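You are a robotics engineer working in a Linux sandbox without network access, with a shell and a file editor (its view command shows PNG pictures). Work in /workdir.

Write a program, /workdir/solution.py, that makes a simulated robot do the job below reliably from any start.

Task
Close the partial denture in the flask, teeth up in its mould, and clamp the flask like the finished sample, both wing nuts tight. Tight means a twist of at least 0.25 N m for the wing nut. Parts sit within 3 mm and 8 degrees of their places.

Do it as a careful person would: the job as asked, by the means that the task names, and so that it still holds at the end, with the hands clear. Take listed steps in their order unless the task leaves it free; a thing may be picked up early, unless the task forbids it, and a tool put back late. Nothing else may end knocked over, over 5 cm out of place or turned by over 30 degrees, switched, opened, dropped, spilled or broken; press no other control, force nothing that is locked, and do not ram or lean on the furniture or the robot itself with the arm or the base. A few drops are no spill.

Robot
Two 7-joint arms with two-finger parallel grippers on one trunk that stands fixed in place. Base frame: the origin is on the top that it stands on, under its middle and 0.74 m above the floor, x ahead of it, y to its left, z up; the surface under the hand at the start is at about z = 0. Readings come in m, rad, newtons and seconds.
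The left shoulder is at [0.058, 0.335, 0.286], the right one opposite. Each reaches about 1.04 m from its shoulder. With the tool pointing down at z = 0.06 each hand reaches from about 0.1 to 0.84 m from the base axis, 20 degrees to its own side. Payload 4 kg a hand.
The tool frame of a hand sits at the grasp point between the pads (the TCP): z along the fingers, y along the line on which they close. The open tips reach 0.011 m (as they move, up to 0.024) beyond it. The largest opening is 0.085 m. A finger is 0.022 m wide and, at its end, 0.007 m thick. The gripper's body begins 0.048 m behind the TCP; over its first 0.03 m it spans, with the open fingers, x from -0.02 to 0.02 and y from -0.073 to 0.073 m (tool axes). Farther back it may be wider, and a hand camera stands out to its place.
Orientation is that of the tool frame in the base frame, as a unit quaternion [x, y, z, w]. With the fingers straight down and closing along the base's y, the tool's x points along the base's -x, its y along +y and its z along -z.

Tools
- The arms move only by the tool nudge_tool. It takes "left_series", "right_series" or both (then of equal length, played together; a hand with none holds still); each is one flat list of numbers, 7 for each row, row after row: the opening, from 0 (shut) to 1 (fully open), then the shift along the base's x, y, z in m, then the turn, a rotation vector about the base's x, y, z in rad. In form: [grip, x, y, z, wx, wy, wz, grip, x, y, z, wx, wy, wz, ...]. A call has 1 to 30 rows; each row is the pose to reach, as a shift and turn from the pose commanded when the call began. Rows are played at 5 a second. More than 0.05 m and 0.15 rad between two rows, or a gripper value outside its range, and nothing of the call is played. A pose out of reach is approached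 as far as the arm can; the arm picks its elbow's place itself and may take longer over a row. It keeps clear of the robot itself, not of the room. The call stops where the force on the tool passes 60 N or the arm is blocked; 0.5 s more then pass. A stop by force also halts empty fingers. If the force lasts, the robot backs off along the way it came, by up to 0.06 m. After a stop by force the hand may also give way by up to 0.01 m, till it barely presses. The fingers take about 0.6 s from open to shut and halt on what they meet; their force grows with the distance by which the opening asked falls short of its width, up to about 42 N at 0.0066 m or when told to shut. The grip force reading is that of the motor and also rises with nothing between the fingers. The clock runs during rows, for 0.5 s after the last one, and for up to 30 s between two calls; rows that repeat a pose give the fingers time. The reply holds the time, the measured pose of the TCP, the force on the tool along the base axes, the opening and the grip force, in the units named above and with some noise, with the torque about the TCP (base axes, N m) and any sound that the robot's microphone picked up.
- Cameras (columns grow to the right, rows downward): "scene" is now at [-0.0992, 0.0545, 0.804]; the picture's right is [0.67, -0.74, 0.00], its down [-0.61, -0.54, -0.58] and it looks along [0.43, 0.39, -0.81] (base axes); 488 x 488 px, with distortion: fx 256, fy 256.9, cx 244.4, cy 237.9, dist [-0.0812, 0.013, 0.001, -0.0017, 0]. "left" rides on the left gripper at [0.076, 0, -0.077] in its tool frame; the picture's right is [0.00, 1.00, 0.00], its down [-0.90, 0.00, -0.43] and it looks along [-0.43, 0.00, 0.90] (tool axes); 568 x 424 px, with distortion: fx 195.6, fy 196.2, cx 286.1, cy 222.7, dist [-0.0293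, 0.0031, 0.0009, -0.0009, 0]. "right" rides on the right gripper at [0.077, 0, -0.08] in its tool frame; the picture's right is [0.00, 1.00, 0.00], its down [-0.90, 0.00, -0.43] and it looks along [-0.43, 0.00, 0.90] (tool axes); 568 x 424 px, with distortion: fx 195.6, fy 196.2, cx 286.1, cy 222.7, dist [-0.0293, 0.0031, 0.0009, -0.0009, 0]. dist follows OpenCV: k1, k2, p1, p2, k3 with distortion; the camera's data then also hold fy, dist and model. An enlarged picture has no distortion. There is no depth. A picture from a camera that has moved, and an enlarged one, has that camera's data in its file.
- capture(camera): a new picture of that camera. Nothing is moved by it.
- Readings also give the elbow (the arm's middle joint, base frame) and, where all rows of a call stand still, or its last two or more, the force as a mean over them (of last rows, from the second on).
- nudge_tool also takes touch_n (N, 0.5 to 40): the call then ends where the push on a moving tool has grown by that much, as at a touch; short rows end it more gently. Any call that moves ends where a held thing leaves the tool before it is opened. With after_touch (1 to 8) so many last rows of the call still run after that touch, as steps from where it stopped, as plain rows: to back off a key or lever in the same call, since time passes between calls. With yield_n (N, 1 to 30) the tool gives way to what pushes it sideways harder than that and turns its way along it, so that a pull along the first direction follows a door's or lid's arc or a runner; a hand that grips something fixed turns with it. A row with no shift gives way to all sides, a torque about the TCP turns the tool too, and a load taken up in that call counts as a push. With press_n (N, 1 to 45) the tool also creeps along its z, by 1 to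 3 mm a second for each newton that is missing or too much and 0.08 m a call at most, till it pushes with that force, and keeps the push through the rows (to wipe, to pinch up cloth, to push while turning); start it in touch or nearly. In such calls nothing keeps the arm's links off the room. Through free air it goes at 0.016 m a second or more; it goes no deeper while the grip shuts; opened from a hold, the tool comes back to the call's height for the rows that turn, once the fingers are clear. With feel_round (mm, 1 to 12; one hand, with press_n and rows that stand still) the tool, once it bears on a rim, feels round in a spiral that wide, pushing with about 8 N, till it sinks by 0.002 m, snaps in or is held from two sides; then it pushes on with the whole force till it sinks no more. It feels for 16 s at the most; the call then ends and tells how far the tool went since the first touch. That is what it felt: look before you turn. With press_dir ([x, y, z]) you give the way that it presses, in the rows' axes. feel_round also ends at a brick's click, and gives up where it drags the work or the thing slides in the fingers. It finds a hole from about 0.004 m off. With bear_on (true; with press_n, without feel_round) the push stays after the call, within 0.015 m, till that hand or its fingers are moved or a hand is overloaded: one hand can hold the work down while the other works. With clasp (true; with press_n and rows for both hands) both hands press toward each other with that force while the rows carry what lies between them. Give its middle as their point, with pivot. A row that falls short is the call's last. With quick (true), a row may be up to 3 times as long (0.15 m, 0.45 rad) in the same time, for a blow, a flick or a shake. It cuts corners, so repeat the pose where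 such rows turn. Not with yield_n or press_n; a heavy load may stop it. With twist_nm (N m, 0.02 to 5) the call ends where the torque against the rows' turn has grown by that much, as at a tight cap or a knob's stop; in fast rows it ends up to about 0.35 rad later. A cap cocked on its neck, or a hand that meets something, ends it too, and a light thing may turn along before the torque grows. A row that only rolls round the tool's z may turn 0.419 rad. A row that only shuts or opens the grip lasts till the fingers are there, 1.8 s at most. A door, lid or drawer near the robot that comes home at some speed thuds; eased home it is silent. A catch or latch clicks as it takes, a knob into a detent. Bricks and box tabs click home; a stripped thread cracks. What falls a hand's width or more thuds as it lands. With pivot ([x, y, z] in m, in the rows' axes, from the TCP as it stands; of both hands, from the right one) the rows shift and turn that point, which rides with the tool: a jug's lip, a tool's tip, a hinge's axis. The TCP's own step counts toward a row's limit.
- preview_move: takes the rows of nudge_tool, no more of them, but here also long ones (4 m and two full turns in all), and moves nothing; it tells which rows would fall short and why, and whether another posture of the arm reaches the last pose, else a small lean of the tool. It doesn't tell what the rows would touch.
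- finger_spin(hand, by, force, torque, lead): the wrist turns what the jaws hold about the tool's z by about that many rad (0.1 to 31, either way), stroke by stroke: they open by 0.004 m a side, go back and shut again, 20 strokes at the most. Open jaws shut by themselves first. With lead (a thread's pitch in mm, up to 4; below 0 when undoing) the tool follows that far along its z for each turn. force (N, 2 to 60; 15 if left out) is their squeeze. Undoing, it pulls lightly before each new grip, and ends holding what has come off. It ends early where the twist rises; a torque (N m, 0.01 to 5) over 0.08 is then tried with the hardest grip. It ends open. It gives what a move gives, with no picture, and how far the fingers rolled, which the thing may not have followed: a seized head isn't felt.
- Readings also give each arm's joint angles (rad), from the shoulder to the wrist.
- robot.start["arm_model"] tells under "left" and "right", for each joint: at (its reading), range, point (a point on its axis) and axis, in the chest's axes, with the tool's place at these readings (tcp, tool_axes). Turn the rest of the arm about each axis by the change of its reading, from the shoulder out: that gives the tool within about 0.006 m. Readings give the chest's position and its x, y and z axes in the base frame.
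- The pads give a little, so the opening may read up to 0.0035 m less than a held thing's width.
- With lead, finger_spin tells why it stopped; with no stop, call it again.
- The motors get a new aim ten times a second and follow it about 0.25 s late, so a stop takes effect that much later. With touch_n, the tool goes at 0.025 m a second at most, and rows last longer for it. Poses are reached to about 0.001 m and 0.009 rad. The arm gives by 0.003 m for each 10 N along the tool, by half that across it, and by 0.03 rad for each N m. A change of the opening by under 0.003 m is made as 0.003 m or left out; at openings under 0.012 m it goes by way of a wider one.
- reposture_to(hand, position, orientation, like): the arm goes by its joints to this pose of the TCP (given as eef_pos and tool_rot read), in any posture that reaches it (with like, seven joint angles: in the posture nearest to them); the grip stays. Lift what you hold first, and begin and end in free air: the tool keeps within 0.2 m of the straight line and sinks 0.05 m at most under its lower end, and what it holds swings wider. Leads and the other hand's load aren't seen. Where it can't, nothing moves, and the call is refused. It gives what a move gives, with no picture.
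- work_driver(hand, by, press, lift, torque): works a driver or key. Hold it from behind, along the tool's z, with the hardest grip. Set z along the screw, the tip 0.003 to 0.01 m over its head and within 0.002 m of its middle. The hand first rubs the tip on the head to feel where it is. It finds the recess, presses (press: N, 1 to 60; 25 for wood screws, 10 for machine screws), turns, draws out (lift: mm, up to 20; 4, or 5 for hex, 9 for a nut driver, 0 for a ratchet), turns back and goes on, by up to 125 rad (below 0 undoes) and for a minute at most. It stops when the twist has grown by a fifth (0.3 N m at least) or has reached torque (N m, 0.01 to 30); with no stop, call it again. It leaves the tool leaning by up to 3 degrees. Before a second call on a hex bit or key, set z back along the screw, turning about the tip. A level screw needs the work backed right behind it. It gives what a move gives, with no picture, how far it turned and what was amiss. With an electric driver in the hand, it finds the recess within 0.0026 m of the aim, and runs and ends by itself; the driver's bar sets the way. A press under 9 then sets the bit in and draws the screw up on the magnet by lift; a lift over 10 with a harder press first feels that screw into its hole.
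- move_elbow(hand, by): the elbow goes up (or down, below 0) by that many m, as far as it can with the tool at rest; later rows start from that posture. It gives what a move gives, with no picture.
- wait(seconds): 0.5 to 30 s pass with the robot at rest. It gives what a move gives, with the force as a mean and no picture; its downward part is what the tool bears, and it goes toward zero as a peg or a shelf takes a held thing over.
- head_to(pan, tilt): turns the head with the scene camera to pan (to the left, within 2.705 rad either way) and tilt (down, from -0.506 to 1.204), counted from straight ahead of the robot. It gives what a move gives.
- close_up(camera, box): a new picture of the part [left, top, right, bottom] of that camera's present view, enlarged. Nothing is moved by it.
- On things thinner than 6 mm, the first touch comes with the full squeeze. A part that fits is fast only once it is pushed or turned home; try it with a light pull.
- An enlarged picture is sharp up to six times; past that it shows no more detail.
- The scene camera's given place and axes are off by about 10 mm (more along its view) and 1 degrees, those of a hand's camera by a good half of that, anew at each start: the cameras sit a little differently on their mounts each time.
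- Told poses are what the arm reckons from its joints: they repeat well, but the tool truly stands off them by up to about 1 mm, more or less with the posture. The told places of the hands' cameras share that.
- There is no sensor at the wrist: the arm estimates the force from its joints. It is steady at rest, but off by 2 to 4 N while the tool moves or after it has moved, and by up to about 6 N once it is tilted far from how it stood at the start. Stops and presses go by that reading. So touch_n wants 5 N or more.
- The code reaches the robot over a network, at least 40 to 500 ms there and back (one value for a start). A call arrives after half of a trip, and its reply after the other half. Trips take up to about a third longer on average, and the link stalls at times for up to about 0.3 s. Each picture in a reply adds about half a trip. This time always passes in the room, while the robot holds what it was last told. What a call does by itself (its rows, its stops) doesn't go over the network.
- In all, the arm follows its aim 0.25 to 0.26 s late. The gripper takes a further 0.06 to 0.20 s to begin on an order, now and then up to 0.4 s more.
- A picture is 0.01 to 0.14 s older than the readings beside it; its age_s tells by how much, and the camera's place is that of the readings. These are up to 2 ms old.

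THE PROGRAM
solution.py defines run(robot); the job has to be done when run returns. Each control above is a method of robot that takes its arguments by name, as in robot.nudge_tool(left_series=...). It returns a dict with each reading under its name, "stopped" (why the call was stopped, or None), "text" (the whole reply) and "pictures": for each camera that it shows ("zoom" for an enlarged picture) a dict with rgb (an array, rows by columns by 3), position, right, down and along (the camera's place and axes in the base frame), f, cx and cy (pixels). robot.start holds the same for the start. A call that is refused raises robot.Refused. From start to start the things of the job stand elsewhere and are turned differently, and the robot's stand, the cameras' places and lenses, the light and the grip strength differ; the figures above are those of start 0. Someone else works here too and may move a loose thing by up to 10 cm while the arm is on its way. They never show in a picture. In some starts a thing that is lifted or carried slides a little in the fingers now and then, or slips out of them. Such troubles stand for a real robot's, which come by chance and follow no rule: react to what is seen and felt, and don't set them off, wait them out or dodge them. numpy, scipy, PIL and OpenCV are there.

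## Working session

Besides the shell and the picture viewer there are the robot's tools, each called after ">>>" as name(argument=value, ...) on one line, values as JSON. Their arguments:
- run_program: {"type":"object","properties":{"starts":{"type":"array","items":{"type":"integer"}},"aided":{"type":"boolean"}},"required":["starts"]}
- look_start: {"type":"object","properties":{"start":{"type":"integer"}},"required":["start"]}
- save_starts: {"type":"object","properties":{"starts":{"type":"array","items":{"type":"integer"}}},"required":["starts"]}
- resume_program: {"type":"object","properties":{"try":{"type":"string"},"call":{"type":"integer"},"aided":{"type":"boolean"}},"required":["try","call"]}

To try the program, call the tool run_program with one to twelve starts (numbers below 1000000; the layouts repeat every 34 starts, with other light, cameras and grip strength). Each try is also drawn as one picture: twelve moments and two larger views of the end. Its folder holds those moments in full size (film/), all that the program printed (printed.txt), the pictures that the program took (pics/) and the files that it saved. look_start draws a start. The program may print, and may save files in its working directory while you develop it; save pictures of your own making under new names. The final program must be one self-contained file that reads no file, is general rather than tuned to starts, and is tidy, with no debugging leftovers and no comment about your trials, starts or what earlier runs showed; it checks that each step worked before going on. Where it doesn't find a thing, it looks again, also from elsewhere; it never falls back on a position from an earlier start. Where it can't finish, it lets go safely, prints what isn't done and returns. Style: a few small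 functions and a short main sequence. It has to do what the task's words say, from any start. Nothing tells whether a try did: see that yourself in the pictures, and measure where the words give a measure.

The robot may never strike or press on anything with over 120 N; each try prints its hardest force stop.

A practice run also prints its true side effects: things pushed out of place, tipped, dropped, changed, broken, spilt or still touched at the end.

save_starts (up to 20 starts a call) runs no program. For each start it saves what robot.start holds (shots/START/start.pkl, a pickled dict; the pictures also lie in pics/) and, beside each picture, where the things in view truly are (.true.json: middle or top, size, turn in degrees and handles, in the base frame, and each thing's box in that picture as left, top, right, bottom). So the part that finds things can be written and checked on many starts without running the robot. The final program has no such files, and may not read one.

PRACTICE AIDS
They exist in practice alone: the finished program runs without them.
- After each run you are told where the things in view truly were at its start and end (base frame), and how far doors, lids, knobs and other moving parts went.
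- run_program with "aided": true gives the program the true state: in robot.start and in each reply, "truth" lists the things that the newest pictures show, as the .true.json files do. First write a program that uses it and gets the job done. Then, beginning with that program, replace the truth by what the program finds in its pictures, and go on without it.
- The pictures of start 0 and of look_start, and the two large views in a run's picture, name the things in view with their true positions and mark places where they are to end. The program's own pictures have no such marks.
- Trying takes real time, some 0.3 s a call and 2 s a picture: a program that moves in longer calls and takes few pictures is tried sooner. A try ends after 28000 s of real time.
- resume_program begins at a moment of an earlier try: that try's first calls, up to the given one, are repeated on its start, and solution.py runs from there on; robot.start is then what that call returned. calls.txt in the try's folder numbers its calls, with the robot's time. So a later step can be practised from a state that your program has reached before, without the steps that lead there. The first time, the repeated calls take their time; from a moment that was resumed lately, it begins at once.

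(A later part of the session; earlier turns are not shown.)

>>> run_program(starts=[4000,4001,4002,4003,4004,4005,4006,4007,4008,4009,4010,4011])

```text
start 4000: the program ran to its end; ended at 946 s after 571 calls; force stops 0; side effects: none; picture: runs/066_start4000/film.png
truly, at the start (base frame, m): flask clamp middle [0.398, 0.558, 0.047], turned -1.0 degrees; lower flask half middle [0.247, 0.505, 0.016], turned -44.0 degrees; partial denture middle [0.503, 0.324, 0.008], turned 154.0 degrees; flask ring middle [0.34, 0.791, 0.012], turned -85.0 degrees; flask lid middle [0.378, 0.357, 0.008], turned -54.0 degrees; pressure bar middle [0.244, 0.341, 0.005], turned 61.0 degrees; wing nut middle [0.514, 0.497, 0.009], turned 93.0 degrees; wing nut middle [0.256, 0.689, 0.009], turned -69.0 degrees; folded yellow t-shirt middle [0.352, -0.105, 0.031], turned 91.0 degrees; folded yellow t-shirt middle [0.349, -0.109, 0.01], turned 89.0 degrees; finished sample middle [0.104, 0.52, 0.049], turned 105.0 degrees
truly, at the end (base frame, m): flask clamp middle [0.397, 0.562, 0.047], turned -2.0 degrees; lower flask half middle [0.396, 0.563, 0.028], turned -3.0 degrees; partial denture middle [0.397, 0.563, 0.037], turned -3.0 degrees; flask ring middle [0.396, 0.563, 0.046], turned 177.0 degrees; flask lid middle [0.396, 0.563, 0.059], turned -3.0 degrees; pressure bar middle [0.397, 0.563, 0.072], turned -2.0 degrees; wing nut middle [0.455, 0.559, 0.087], turned -131.0 degrees; wing nut middle [0.339, 0.564, 0.087], turned -132.0 degrees; finished sample middle [0.104, 0.52, 0.049], turned 105.0 degrees; sample sign middle [-0.011, 0.52, 0.081], turned 90.0 degrees
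The denture is closed in the flask, and both wing nuts are tight.

start 4001: the program ran to its end; ended at 979 s after 724 calls; force stops 0; side effects: none; picture: runs/066_start4001/film.png
truly, at the start (base frame, m): flask clamp middle [0.12, -0.156, 0.047], turned 66.0 degrees; lower flask half middle [0.119, 0.077, 0.016], turned -174.0 degrees; partial denture middle [-0.005, -0.269, 0.008], turned -54.0 degrees; flask ring middle [0.205, -0.345, 0.012], turned 177.0 degrees; flask lid middle [0.078, 0.207, 0.008], turned -99.0 degrees; pressure bar middle [0.228, 0.013, 0.005], turned -113.0 degrees; wing nut middle [0.23, -0.26, 0.009], turned 160.0 degrees; wing nut middle [0.009, -0.211, 0.009], turned -40.0 degrees; sample sign middle [0.511, -0.12, 0.081], turned -90.0 degrees; finished sample middle [0.396, -0.12, 0.049], turned -75.0 degrees; gauze box middle [0.546, -0.34, 0.03], turned -99.0 degrees; pumice tub middle [0.536, 0.19, 0.05], turned -70.0 degrees
truly, at the end (base frame, m): flask clamp middle [0.34, 0.091, 0.047], turned 117.0 degrees; lower flask half middle [0.34, 0.091, 0.028], turned 117.0 degrees; flask ring middle [0.34, 0.091, 0.046], turned 117.0 degrees; flask lid middle [0.34, 0.092, 0.059], turned 117.0 degrees; pressure bar middle [0.339, 0.091, 0.072], turned -63.0 degrees; wing nut middle [0.366, 0.039, 0.087], turned -20.0 degrees; wing nut middle [0.313, 0.143, 0.087], turned 151.0 degrees; folded yellow t-shirt middle [0.148, 0.505, 0.031], turned -89.0 degrees; folded yellow t-shirt middle [0.151, 0.509, 0.01], turned -91.0 degrees
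The denture is closed in the flask, and both wing nuts are tight.

start 4002: the program ran to its end; ended at 3257 s after 2985 calls; force stops 0; side effects: wj flask nut r on the floor; picture: runs/066_start4002/film.png
truly, at the start (base frame, m): flask clamp middle [0.455, 0.496, 0.047], turned 175.0 degrees; lower flask half middle [0.501, 0.355, 0.016], turned 90.0 degrees; partial denture middle [0.245, 0.595, 0.008], turned -137.0 degrees; flask ring middle [0.342, 0.691, 0.012], turned -105.0 degrees; flask lid middle [0.394, 0.378, 0.008], turned 154.0 degrees; pressure bar middle [0.256, 0.436, 0.005], turned 77.0 degrees; wing nut middle [0.343, 0.599, 0.009], turned 127.0 degrees; wing nut middle [0.21, 0.65, 0.009], turned -24.0 degrees; folded yellow t-shirt middle [0.352, -0.105, 0.031], turned 91.0 degrees; folded yellow t-shirt middle [0.349, -0.109, 0.01], turned 89.0 degrees; finished sample middle [0.104, 0.52, 0.049], turned 105.0 degrees
truly, at the end (base frame, m): flask clamp middle [0.455, 0.496, 0.047], turned 175.0 degrees; lower flask half middle [0.455, 0.496, 0.028], turned -5.0 degrees; partial denture middle [0.455, 0.496, 0.038], turned -4.0 degrees; flask ring middle [0.455, 0.496, 0.046], turned 175.0 degrees; flask lid middle [0.455, 0.496, 0.06], turned 175.0 degrees; pressure bar middle [0.455, 0.496, 0.072], turned -4.0 degrees; wing nut middle [0.343, 0.599, 0.009], turned 127.0 degrees; wing nut middle [1.393, 0.571, -0.732], turned 168.0 degrees; finished sample middle [0.104, 0.52, 0.049], turned 105.0 degrees; sample sign middle [-0.011, 0.52, 0.081], turned 90.0 degrees
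truly, parts that move: teal box right back ear turns from 90 (shut) to 0 (open) degrees: 0 at the start, 0 to 0 on the way, 0 at the end; teal box right lid wing turns from 90 (shut) to 0 (open) degrees: 0 at the start, 0 to 0 on the way, 0 at the end; teal box right side turns from 90 (shut) to 0 (open) degrees: -0 at the start, -0 to -0 on the way, -0 at the end; teal box back wall turns from 90 (shut) to 0 (open) degrees: -0 at the start, -0 to -0 on the way, -0 at the end; teal box right front ear turns from 90 (shut) to 0 (open) degrees: -0 at the start, -0 to -0 on the way, -0 at the end; teal box lid turns from 90 (shut) to 0 (open) degrees: 0 at the start, 0 to 0 on the way, 0 at the end
Trouble: the denture slipped out of the fingers
Trouble: the wing nut slipped out of the fingers
Trouble: not found: wing nut
Trouble: not found: wing nut
Trouble: not found: wing nut
Trouble: not found: wing nut
Trouble: not found: wing nut
Trouble: not found: wing nut
Trouble: not found: wing nut
Trouble: not found: wing nut
Trouble: not found: wing nut
Trouble: not found: wing nut
Trouble: not found: wing nut
Trouble: not found: wing nut
Trouble: not found: wing nut
Trouble: not found: wing nut
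Stopped, as not found: wing nut. Not done: the wing nut is not in its place; the wing nut is not in its place

start 4003: the program ran to its end; ended at 914 s after 655 calls; force stops 0; side effects: none; picture: runs/066_start4003/film.png
truly, at the start (base frame, m): flask clamp middle [0.285, 0.562, 0.047], turned -7.0 degrees; lower flask half middle [0.233, 0.329, 0.016], turned -1.0 degrees; partial denture middle [0.162, 0.561, 0.008], turned -46.0 degrees; flask ring middle [0.084, 0.665, 0.012], turned 155.0 degrees; flask lid middle [0.235, 0.434, 0.008], turned 10.0 degrees; pressure bar middle [0.146, 0.357, 0.005], turned 86.0 degrees; wing nut middle [0.36, 0.683, 0.009], turned 126.0 degrees; wing nut middle [0.112, 0.554, 0.009], turned 100.0 degrees; folded yellow t-shirt middle [0.202, -0.055, 0.031], turned 91.0 degrees; folded yellow t-shirt middle [0.199, -0.059, 0.01], turned 89.0 degrees
truly, at the end (base frame, m): flask clamp middle [0.284, 0.573, 0.047], turned -1.0 degrees; lower flask half middle [0.283, 0.574, 0.028], turned -1.0 degrees; partial denture middle [0.283, 0.574, 0.037], turned -1.0 degrees; flask ring middle [0.284, 0.574, 0.046], turned -1.0 degrees; flask lid middle [0.284, 0.574, 0.059], turned -1.0 degrees; pressure bar middle [0.284, 0.573, 0.072], turned -1.0 degrees; wing nut middle [0.226, 0.574, 0.087], turned -134.0 degrees; wing nut middle [0.342, 0.572, 0.087], turned 42.0 degrees; finished sample middle [-0.046, 0.57, 0.049], turned 105.0 degrees
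Trouble: the lower flask half is not where it was
The denture is closed in the flask, and both wing nuts are tight.

start 4004: the program ran to its end; ended at 933 s after 620 calls; force stops 0; side effects: none; picture: runs/066_start4004/film.png
truly, at the start (base frame, m): flask clamp middle [0.358, 0.47, 0.047], turned 95.0 degrees; lower flask half middle [0.479, 0.351, 0.016], turned 35.0 degrees; partial denture middle [0.272, 0.561, 0.008], turned -153.0 degrees; flask ring middle [0.473, 0.667, 0.012], turned 161.0 degrees; flask lid middle [0.167, 0.314, 0.008], turned 4.0 degrees; pressure bar middle [0.362, 0.281, 0.005], turned 127.0 degrees; wing nut middle [0.4, 0.596, 0.009], turned 21.0 degrees; wing nut middle [0.272, 0.692, 0.009], turned 164.0 degrees; folded yellow t-shirt middle [0.352, -0.105, 0.031], turned 91.0 degrees; folded yellow t-shirt middle [0.349, -0.109, 0.01], turned 89.0 degrees; finished sample middle [0.104, 0.52, 0.049], turned 105.0 degrees; sample sign middle [-0.011, 0.52, 0.081], turned 90.0 degrees; gauze box middle [-0.046, 0.74, 0.03], turned 81.0 degrees
truly, at the end (base frame, m): flask clamp middle [0.355, 0.469, 0.047], turned 92.0 degrees; lower flask half middle [0.356, 0.468, 0.028], turned 92.0 degrees; partial denture middle [0.356, 0.468, 0.037], turned 92.0 degrees; flask ring middle [0.356, 0.469, 0.046], turned -88.0 degrees; flask lid middle [0.356, 0.469, 0.059], turned 92.0 degrees; pressure bar middle [0.355, 0.469, 0.072], turned -88.0 degrees; wing nut middle [0.353, 0.527, 0.087], turned -57.0 degrees; wing nut middle [0.357, 0.411, 0.087], turned 141.0 degrees; finished sample middle [0.104, 0.52, 0.049], turned 105.0 degrees; sample sign middle [-0.011, 0.52, 0.081], turned 90.0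 degrees
truly, parts that move: teal box right back ear turns from 90 (shut) to 0 (open) degrees: 0 at the start, 0 to 0 on the way, 0 at the end
Trouble: the lower flask half is not where it was
The denture is closed in the flask, and both wing nuts are tight.

start 4005: the program ran to its end; ended at 963 s after 645 calls; force stops 0; side effects: none; picture: runs/066_start4005/film.png
truly, at the start (base frame, m): flask clamp middle [0.159, -0.102, 0.047], turned -84.0 degrees; lower flask half middle [0.012, 0.12, 0.016], turned -127.0 degrees; partial denture middle [0.039, -0.074, 0.008], turned 96.0 degrees; flask ring middle [0.04, -0.217, 0.012], turned -19.0 degrees; flask lid middle [0.152, 0.04, 0.008], turned -146.0 degrees; pressure bar middle [0.272, 0.021, 0.005], turned -102.0 degrees; wing nut middle [0.271, -0.231, 0.009], turned 42.0 degrees; wing nut middle [0.241, -0.328, 0.009], turned 54.0 degrees; sample sign middle [0.511, -0.12, 0.081], turned -90.0 degrees; finished sample middle [0.396, -0.12, 0.049], turned -75.0 degrees; pumice tub middle [0.536, 0.19, 0.05], turned -70.0 degrees; gauze box middle [0.546, -0.34, 0.03], turned -99.0 degrees
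truly, at the end (base frame, m): flask clamp middle [0.335, 0.216, 0.047], turned -103.0 degrees; lower flask half middle [0.336, 0.217, 0.028], turned -103.0 degrees; flask ring middle [0.336, 0.216, 0.046], turned 77.0 degrees; flask lid middle [0.336, 0.216, 0.059], turned 78.0 degrees; pressure bar middle [0.336, 0.216, 0.072], turned -103.0 degrees; wing nut middle [0.348, 0.273, 0.087], turned -51.0 degrees; wing nut middle [0.323, 0.16, 0.087], turned -50.0 degrees; folded yellow t-shirt middle [0.148, 0.505, 0.031], turned -89.0 degrees; folded yellow t-shirt middle [0.151, 0.509, 0.01], turned -91.0 degrees
The denture is closed in the flask, and both wing nuts are tight.

start 4006: the program ran to its end; ended at 804 s after 585 calls; force stops 0; side effects: none; picture: runs/066_start4006/film.png
truly, at the start (base frame, m): flask clamp middle [0.441, 0.294, 0.047], turned -78.0 degrees; lower flask half middle [0.241, 0.571, 0.016], turned -24.0 degrees; partial denture middle [0.476, 0.791, 0.008], turned 143.0 degrees; flask ring middle [0.467, 0.604, 0.012], turned 93.0 degrees; flask lid middle [0.386, 0.455, 0.008], turned -69.0 degrees; pressure bar middle [0.293, 0.302, 0.005], turned 132.0 degrees; wing nut middle [0.494, 0.449, 0.009], turned 75.0 degrees; wing nut middle [0.378, 0.735, 0.009], turned 83.0 degrees; folded yellow t-shirt middle [0.352, -0.105, 0.031], turned 91.0 degrees; folded yellow t-shirt middle [0.349, -0.109, 0.01], turned 89.0 degrees; finished sample middle [0.104, 0.52, 0.049], turned 105.0 degrees
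truly, at the end (base frame, m): flask clamp middle [0.439, 0.295, 0.047], turned -78.0 degrees; lower flask half middle [0.439, 0.296, 0.028], turned -78.0 degrees; partial denture middle [0.439, 0.296, 0.037], turned -77.0 degrees; flask ring middle [0.439, 0.295, 0.046], turned -78.0 degrees; flask lid middle [0.438, 0.295, 0.059], turned 102.0 degrees; pressure bar middle [0.439, 0.295, 0.072], turned 102.0 degrees; wing nut middle [0.451, 0.238, 0.087], turned 135.0 degrees; wing nut middle [0.426, 0.352, 0.087], turned -42.0 degrees; finished sample middle [0.104, 0.52, 0.049], turned 105.0 degrees; sample sign middle [-0.011, 0.52, 0.081], turned 90.0 degrees
truly, parts that move: teal box right back ear turns from 90 (shut) to 0 (open) degrees: 0 at the start, 0 to 0 on the way, 0 at the end
The denture is closed in the flask, and both wing nuts are tight.

start 4007: the program ran to its end; ended at 891 s after 595 calls; force stops 0; side effects: none; picture: runs/066_start4007/film.png
truly, at the start (base frame, m): flask clamp middle [0.443, 0.579, 0.047], turned 11.0 degrees; lower flask half middle [0.419, 0.255, 0.016], turned -79.0 degrees; partial denture middle [0.483, 0.353, 0.008], turned 140.0 degrees; flask ring middle [0.297, 0.588, 0.012], turned 10.0 degrees; flask lid middle [0.363, 0.429, 0.008], turned -70.0 degrees; pressure bar middle [0.289, 0.322, 0.005], turned 94.0 degrees; wing nut middle [0.257, 0.758, 0.009], turned 48.0 degrees; wing nut middle [0.208, 0.478, 0.009], turned 175.0 degrees; folded yellow t-shirt middle [0.352, -0.105, 0.031], turned 91.0 degrees; folded yellow t-shirt middle [0.349, -0.109, 0.01], turned 89.0 degrees; finished sample middle [0.104, 0.52, 0.049], turned 105.0 degrees
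truly, at the end (base frame, m): flask clamp middle [0.44, 0.584, 0.047], turned 8.0 degrees; lower flask half middle [0.439, 0.585, 0.028], turned 8.0 degrees; partial denture middle [0.439, 0.585, 0.037], turned 7.0 degrees; flask ring middle [0.44, 0.585, 0.046], turned 8.0 degrees; flask lid middle [0.44, 0.585, 0.059], turned 8.0 degrees; pressure bar middle [0.44, 0.585, 0.072], turned 8.0 degrees; wing nut middle [0.382, 0.577, 0.087], turned 53.0 degrees; wing nut middle [0.497, 0.592, 0.087], turned -120.0 degrees; finished sample middle [0.104, 0.52, 0.049], turned 105.0 degrees; sample sign middle [-0.011, 0.52, 0.081], turned 90.0 degrees
truly, parts that move: teal box right back ear turns from 90 (shut) to 0 (open) degrees: 0 at the start, 0 to 0 on the way, 0 at the end
Trouble: the wing nut slipped out of the fingers
The denture is closed in the flask, and both wing nuts are tight.

start 4008: the program ran to its end; ended at 1143 s after 699 calls; force stops 0; side effects: none; picture: runs/066_start4008/film.png
truly, at the start (base frame, m): flask clamp middle [0.157, -0.154, 0.047], turned 7.0 degrees; lower flask half middle [0.054, 0.114, 0.016], turned -40.0 degrees; partial denture middle [0.283, -0.286, 0.008], turned -132.0 degrees; flask ring middle [-0.014, -0.151, 0.012], turned 90.0 degrees; flask lid middle [0.156, 0.0, 0.008], turned -110.0 degrees; pressure bar middle [0.294, 0.053, 0.005], turned -113.0 degrees; wing nut middle [0.277, -0.176, 0.009], turned 42.0 degrees; wing nut middle [0.139, -0.345, 0.009], turned -110.0 degrees; sample sign middle [0.511, -0.12, 0.081], turned -90.0 degrees; finished sample middle [0.396, -0.12, 0.049], turned -75.0 degrees; gauze box middle [0.546, -0.34, 0.03], turned -99.0 degrees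; pumice tub middle [0.536, 0.19, 0.05], turned -70.0 degrees
truly, at the end (base frame, m): flask clamp middle [0.348, 0.25, 0.047], turned 79.0 degrees; lower flask half middle [0.348, 0.251, 0.028], turned -101.0 degrees; partial denture middle [0.348, 0.251, 0.037], turned -100.0 degrees; flask ring middle [0.348, 0.25, 0.046], turned 79.0 degrees; flask lid middle [0.348, 0.25, 0.059], turned -101.0 degrees; pressure bar middle [0.349, 0.25, 0.072], turned -101.0 degrees; wing nut middle [0.36, 0.307, 0.087], turned -55.0 degrees; wing nut middle [0.337, 0.193, 0.087], turned 110.0 degrees; folded yellow t-shirt middle [0.148, 0.505, 0.031], turned -89.0 degrees; folded yellow t-shirt middle [0.151, 0.509, 0.01], turned -91.0 degrees
Trouble: the wing nut slipped out of the fingers
The denture is closed in the flask, and both wing nuts are tight.

start 4009: the program ran to its end; ended at 820 s after 598 calls; force stops 0; side effects: none; picture: runs/066_start4009/film.png
truly, at the start (base frame, m): flask clamp middle [0.259, 0.503, 0.047], turned 94.0 degrees; lower flask half middle [0.378, 0.482, 0.016], turned 145.0 degrees; partial denture middle [0.2, 0.618, 0.008], turned -133.0 degrees; flask ring middle [0.126, 0.768, 0.012], turned 73.0 degrees; flask lid middle [0.335, 0.298, 0.008], turned -11.0 degrees; pressure bar middle [0.138, 0.403, 0.005], turned 95.0 degrees; wing nut middle [0.308, 0.703, 0.009], turned -89.0 degrees; wing nut middle [0.337, 0.627, 0.009], turned -108.0 degrees; finished sample middle [0.004, 0.52, 0.049], turned 105.0 degrees; folded yellow t-shirt middle [0.252, -0.105, 0.031], turned 91.0 degrees; folded yellow t-shirt middle [0.249, -0.109, 0.01], turned 89.0 degrees; sample sign middle [-0.111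, 0.52, 0.081], turned 90.0 degrees
truly, at the end (base frame, m): flask clamp middle [0.223, 0.738, 0.047], turned 80.0 degrees; lower flask half middle [0.223, 0.738, 0.028], turned -100.0 degrees; partial denture middle [0.223, 0.739, 0.037], turned -99.0 degrees; flask ring middle [0.223, 0.738, 0.046], turned 80.0 degrees; flask lid middle [0.223, 0.739, 0.059], turned 81.0 degrees; pressure bar middle [0.223, 0.737, 0.072], turned 80.0 degrees; wing nut middle [0.214, 0.681, 0.087], turned 118.0 degrees; wing nut middle [0.233, 0.795, 0.087], turned 128.0 degrees; finished sample middle [0.004, 0.52, 0.049], turned 105.0 degrees
The denture is closed in the flask, and both wing nuts are tight.

start 4010: the program ran to its end; ended at 1390 s after 745 calls; force stops 0; side effects: none; picture: runs/066_start4010/film.png
truly, at the start (base frame, m): flask clamp middle [0.121, 0.639, 0.047], turned -132.0 degrees; lower flask half middle [0.329, 0.363, 0.016], turned -72.0 degrees; partial denture middle [0.366, 0.579, 0.008], turned 163.0 degrees; flask ring middle [0.33, 0.493, 0.012], turned 112.0 degrees; flask lid middle [0.009, 0.212, 0.008], turned 34.0 degrees; pressure bar middle [0.209, 0.366, 0.005], turned 90.0 degrees; wing nut middle [0.322, 0.706, 0.009], turned -146.0 degrees; wing nut middle [0.128, 0.445, 0.009], turned -166.0 degrees; folded yellow t-shirt middle [0.202, -0.155, 0.031], turned 91.0 degrees; folded yellow t-shirt middle [0.199, -0.159, 0.01], turned 89.0 degrees
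truly, at the end (base frame, m): flask clamp middle [0.121, 0.639, 0.047], turned -132.0 degrees; lower flask half middle [0.121, 0.639, 0.028], turned 47.0 degrees; partial denture middle [0.121, 0.639, 0.038], turned 47.0 degrees; flask ring middle [0.121, 0.639, 0.046], turned 47.0 degrees; flask lid middle [0.287, -0.041, 0.008], turned -144.0 degrees; pressure bar middle [0.209, 0.366, 0.005], turned 90.0 degrees; wing nut middle [0.322, 0.706, 0.009], turned -146.0 degrees; wing nut middle [0.128, 0.445, 0.009], turned -166.0 degrees
Trouble: the flask lid slipped out of the fingers
Trouble: the flask lid slipped out of the fingers
Trouble: the flask lid slipped out of the fingers
Trouble: no way was found to move the flask lid
Trouble: no way was found to move the flask lid
Trouble: no way was found to move the flask lid
Trouble: no way was found to move the flask lid
Trouble: no way was found to move the flask lid
Trouble: no way was found to move the flask lid
Trouble: no way was found to move the flask lid
Trouble: no way was found to move the flask lid
Trouble: no way was found to move the flask lid
Trouble: no way was found to move the flask lid
Trouble: no way was found to move the flask lid
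Trouble: no way was found to move the flask lid
Stopped, as no way was found to move the flask lid. Not done: the flask lid is not in its place; the pressure bar is not in its place; the wing nut is not in its place; the wing nut is not in its place

start 4011: the program ran to its end; ended at 1138 s after 725 calls; force stops 0; side effects: none; picture: runs/066_start4011/film.png
truly, at the start (base frame, m): flask clamp middle [0.484, 0.32, 0.047], turned 112.0 degrees; lower flask half middle [0.498, 0.496, 0.016], turned -163.0 degrees; partial denture middle [0.311, 0.638, 0.008], turned 11.0 degrees; flask ring middle [0.361, 0.524, 0.012], turned 3.0 degrees; flask lid middle [0.348, 0.339, 0.008], turned -80.0 degrees; pressure bar middle [0.236, 0.45, 0.005], turned 123.0 degrees; wing nut middle [0.404, 0.443, 0.009], turned 156.0 degrees; wing nut middle [0.222, 0.624, 0.009], turned -74.0 degrees; folded yellow t-shirt middle [0.352, -0.105, 0.031], turned 91.0 degrees; folded yellow t-shirt middle [0.349, -0.109, 0.01], turned 89.0 degrees
truly, at the end (base frame, m): flask clamp middle [0.484, 0.32, 0.047], turned 112.0 degrees; lower flask half middle [0.484, 0.32, 0.028], turned 112.0 degrees; partial denture middle [0.484, 0.32, 0.037], turned 112.0 degrees; flask ring middle [0.484, 0.319, 0.046], turned -68.0 degrees; flask lid middle [0.484, 0.32, 0.059], turned -68.0 degrees; pressure bar middle [0.484, 0.32, 0.072], turned -68.0 degrees; wing nut middle [0.506, 0.266, 0.087], turned 151.0 degrees; wing nut middle [0.462, 0.373, 0.087], turned 158.0 degrees; finished sample middle [0.104, 0.52, 0.049], turned 105.0 degrees; sample sign middle [-0.011, 0.52, 0.081], turned 90.0 degrees
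truly, parts that move: teal box right back ear turns from 90 (shut) to 0 (open) degrees: 0 at the start, 0 to 0 on the way, 0 at the end
Trouble: the lower flask half is not where it was
Trouble: the wing nut slipped out of the fingers
Trouble: the wing nut slipped out of the fingers
The denture is closed in the flask, and both wing nuts are tight.
```

View /workdir/runs/066_start4002/film.png

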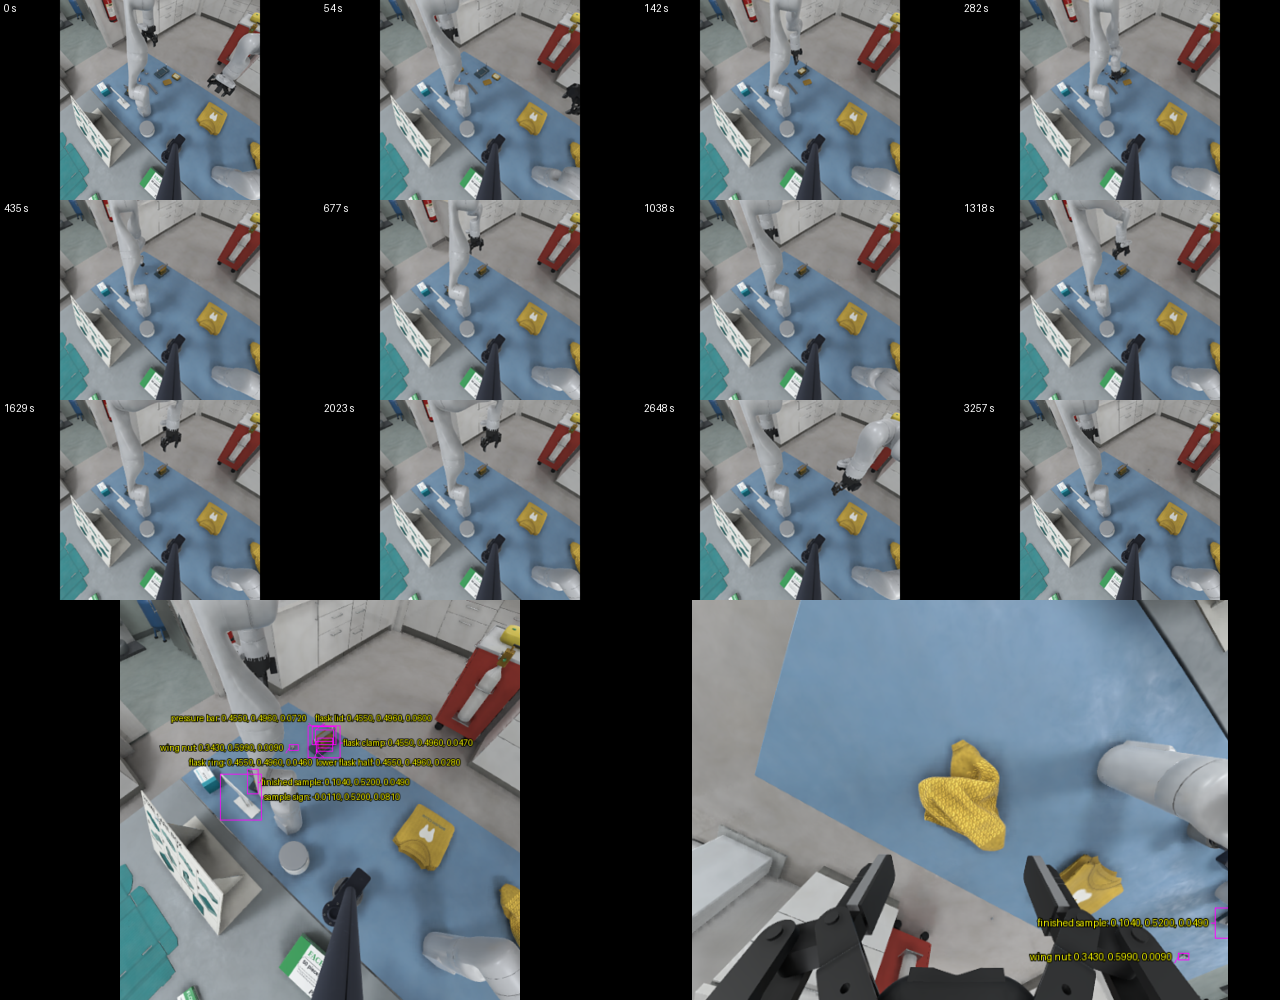

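View /workdir/runs/066_start4010/film.png

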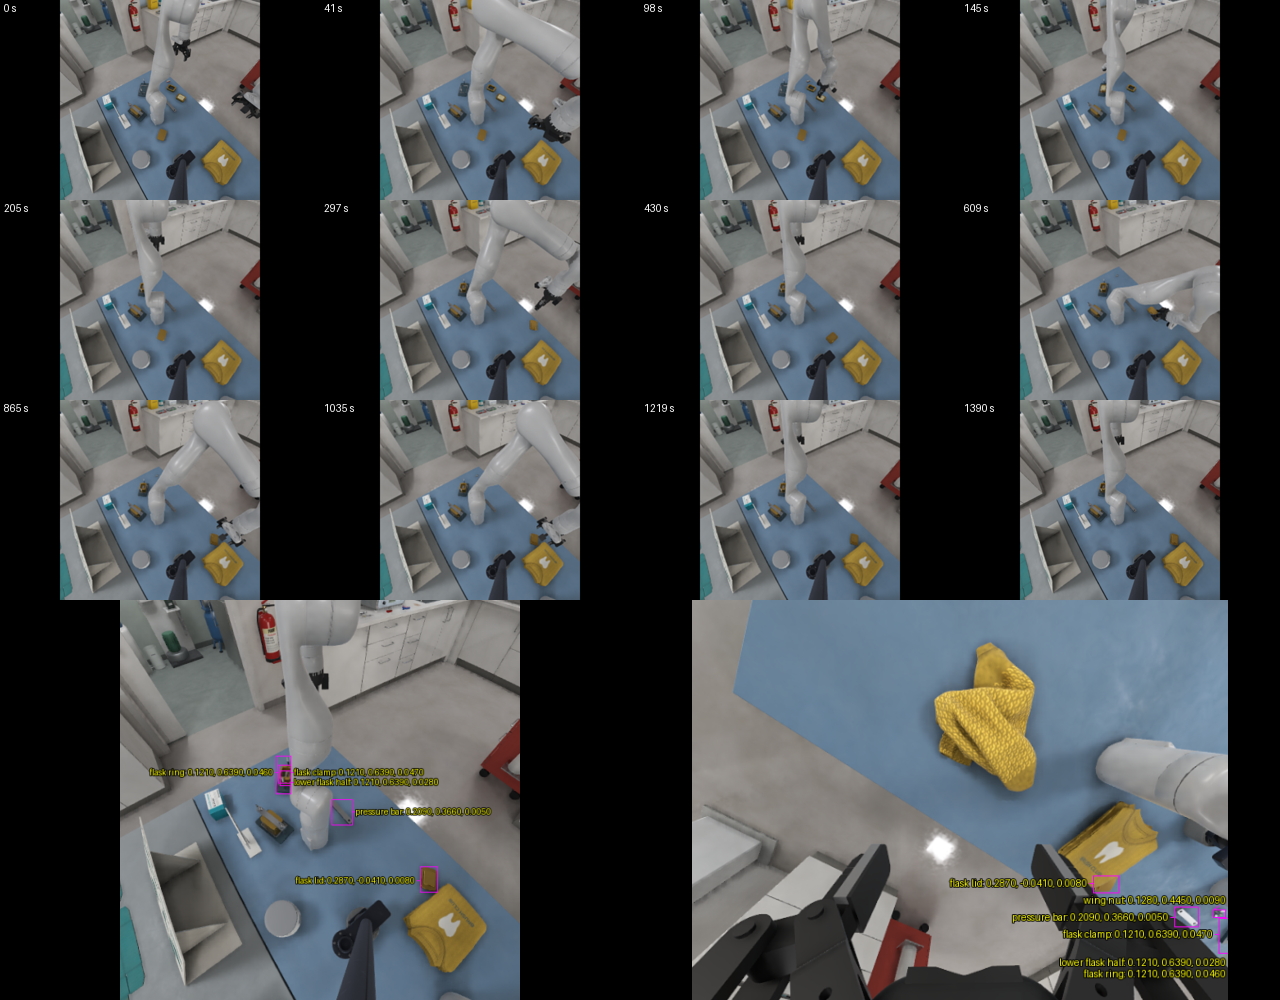

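```bash
cd /workdir; ls runs/066_start4002 runs/066_start4010; wc -l runs/066_start4002/calls.txt runs/066_start4010/calls.txt; head -c 1500 runs/066_start4002/calls.txt; wc -l src/*
```

```text
runs/066_start4002:
calls.txt
film
film.png
pics
printed.txt
solution.py

runs/066_start4010:
calls.txt
film
film.png
pics
printed.txt
solution.py
 2985 runs/066_start4002/calls.txt
  745 runs/066_start4010/calls.txt
 3730 total
1 0.2 s preview_move
2 2.9 s nudge_tool
3 3.0 s preview_move
4 7.6 s nudge_tool
5 12.2 s nudge_tool
6 14.8 s nudge_tool
7 14.8 s preview_move
8 19.0 s nudge_tool
9 20.3 s nudge_tool
10 20.4 s close_up
11 21.6 s nudge_tool
12 21.7 s close_up
13 23.2 s nudge_tool
14 23.9 s close_up
15 24.0 s close_up
16 24.1 s close_up
17 24.1 s close_up
18 24.2 s close_up
19 24.3 s close_up
20 24.4 s preview_move
21 27.4 s nudge_tool
22 27.4 s close_up
23 27.5 s close_up
24 27.6 s close_up
25 27.6 s close_up
26 27.7 s close_up
27 27.8 s close_up
28 27.9 s preview_move
29 30.9 s nudge_tool
30 30.9 s close_up
31 31.0 s close_up
32 31.1 s close_up
33 31.2 s close_up
34 31.3 s close_up
35 31.3 s close_up
36 31.4 s preview_move
37 34.4 s nudge_tool
38 34.5 s close_up
39 34.5 s close_up
40 34.6 s close_up
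41 34.7 s close_up
42 34.8 s close_up
43 34.9 s close_up
44 35.0 s preview_move
45 37.9 s nudge_tool
46 38.0 s close_up
47 38.1 s close_up
48 38.2 s close_up
49 38.2 s close_up
50 38.3 s close_up
51 38.4 s close_up
52 38.5 s preview_move
53 41.5 s nudge_tool
54 41.5 s close_up
55 41.6 s close_up
56 41.7 s close_up
57 41.8 s close_up
58 41.8 s close_up
59 41.9 s close_up
60 42.0 s preview_move
61 47.3 s nudge_tool
62 49.6 s nudge_tool
63 49.7 s preview_move
64 53.9 s nudge_tool
65 55.2 s nudge_tool
66 55.3 s close_up
67 56.6 s nudge_tool
68 56.7 s close_up
69 58.3 s nudge_tool
70 59.0 s close_up
71 59.0 s close_up
72 59.1 s close_up
73 59.2 s close_up
74 59.3 s close_up
75 59.4 s close_up
76 59.5 s   262 src/a_geometry.py
  182 src/b_vision.py
  203 src/c_arm.py
  416 src/d_scene.py
  395 src/e_plan.py
  484 src/f_job.py
 1942 total
```

>>> run_program(starts=[4012,4013])

```text
start 4012: the program ran to its end; ended at 1148 s after 624 calls; force stops 0; side effects: none; picture: runs/067_start4012/film.png
truly, at the start (base frame, m): flask clamp middle [0.429, 0.599, 0.047], turned 1.0 degrees; lower flask half middle [0.467, 0.446, 0.016], turned 173.0 degrees; partial denture middle [0.223, 0.511, 0.008], turned -144.0 degrees; flask ring middle [0.246, 0.714, 0.012], turned -63.0 degrees; flask lid middle [0.338, 0.425, 0.008], turned 58.0 degrees; pressure bar middle [0.211, 0.355, 0.005], turned 92.0 degrees; wing nut middle [0.254, 0.597, 0.009], turned 69.0 degrees; wing nut middle [0.353, 0.73, 0.009], turned 139.0 degrees; folded yellow t-shirt middle [0.352, -0.105, 0.031], turned 91.0 degrees; folded yellow t-shirt middle [0.349, -0.109, 0.01], turned 89.0 degrees; finished sample middle [0.104, 0.52, 0.049], turned 105.0 degrees; sample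 sign middle [-0.011, 0.52, 0.081], turned 90.0 degrees; gauze box middle [-0.046, 0.74, 0.03], turned 81.0 degrees
truly, at the end (base frame, m): flask clamp middle [0.429, 0.602, 0.047], turned 1.0 degrees; lower flask half middle [0.429, 0.602, 0.028], turned -179.0 degrees; partial denture middle [0.429, 0.602, 0.037], turned -179.0 degrees; flask ring middle [0.429, 0.602, 0.046], turned -179.0 degrees; flask lid middle [0.429, 0.602, 0.059], turned 2.0 degrees; pressure bar middle [0.428, 0.602, 0.072], turned 1.0 degrees; wing nut middle [0.371, 0.601, 0.087], turned 31.0 degrees; wing nut middle [0.486, 0.602, 0.087], turned -141.0 degrees; finished sample middle [0.104, 0.52, 0.049], turned 105.0 degrees; sample sign middle [-0.011, 0.52, 0.081], turned 90.0 degrees
truly, parts that move: teal box right back ear turns from 90 (shut) to 0 (open) degrees: 0 at the start, 0 to 0 on the way, 0 at the end
Trouble: the flask lid is not where it was
The denture is closed in the flask, and both wing nuts are tight.

start 4013: the program ran to its end; ended at 1052 s after 622 calls; force stops 0; side effects: none; picture: runs/067_start4013/film.png
truly, at the start (base frame, m): flask clamp middle [0.52, 0.403, 0.047], turned -89.0 degrees; lower flask half middle [0.456, 0.187, 0.016], turned -72.0 degrees; partial denture middle [0.413, 0.732, 0.008], turned 143.0 degrees; flask ring middle [0.329, 0.524, 0.012], turned -170.0 degrees; flask lid middle [0.185, 0.286, 0.008], turned -74.0 degrees; pressure bar middle [0.295, 0.35, 0.005], turned 117.0 degrees; wing nut middle [0.397, 0.364, 0.009], turned 63.0 degrees; wing nut middle [0.449, 0.65, 0.009], turned 21.0 degrees; folded yellow t-shirt middle [0.402, -0.155, 0.031], turned 91.0 degrees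; finished sample middle [0.154, 0.47, 0.049], turned 105.0 degrees; folded yellow t-shirt middle [0.399, -0.159, 0.01], turned 89.0 degrees
truly, at the end (base frame, m): flask clamp middle [0.519, 0.403, 0.047], turned -90.0 degrees; lower flask half middle [0.519, 0.402, 0.028], turned 89.0 degrees; partial denture middle [0.519, 0.402, 0.037], turned 89.0 degrees; flask ring middle [0.519, 0.402, 0.046], turned -91.0 degrees; flask lid middle [0.52, 0.402, 0.059], turned -91.0 degrees; pressure bar middle [0.519, 0.402, 0.072], turned -90.0 degrees; wing nut middle [0.519, 0.461, 0.087], turned 134.0 degrees; wing nut middle [0.518, 0.345, 0.087], turned 134.0 degrees; finished sample middle [0.154, 0.47, 0.049], turned 105.0 degrees; sample sign middle [0.039, 0.47, 0.081], turned 90.0 degrees; gauze box middle [0.004, 0.69, 0.03], turned 81.0 degrees
truly, parts that move: teal box right back ear turns from 90 (shut) to 0 (open) degrees: 0 at the start, 0 to 0 on the way, 0 at the end; teal box right lid wing turns from 90 (shut) to 0 (open) degrees: 0 at the start, 0 to 0 on the way, 0 at the end; teal box right side turns from 90 (shut) to 0 (open) degrees: -0 at the start, -0 to -0 on the way, -0 at the end
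The denture is closed in the flask, and both wing nuts are tight.
```

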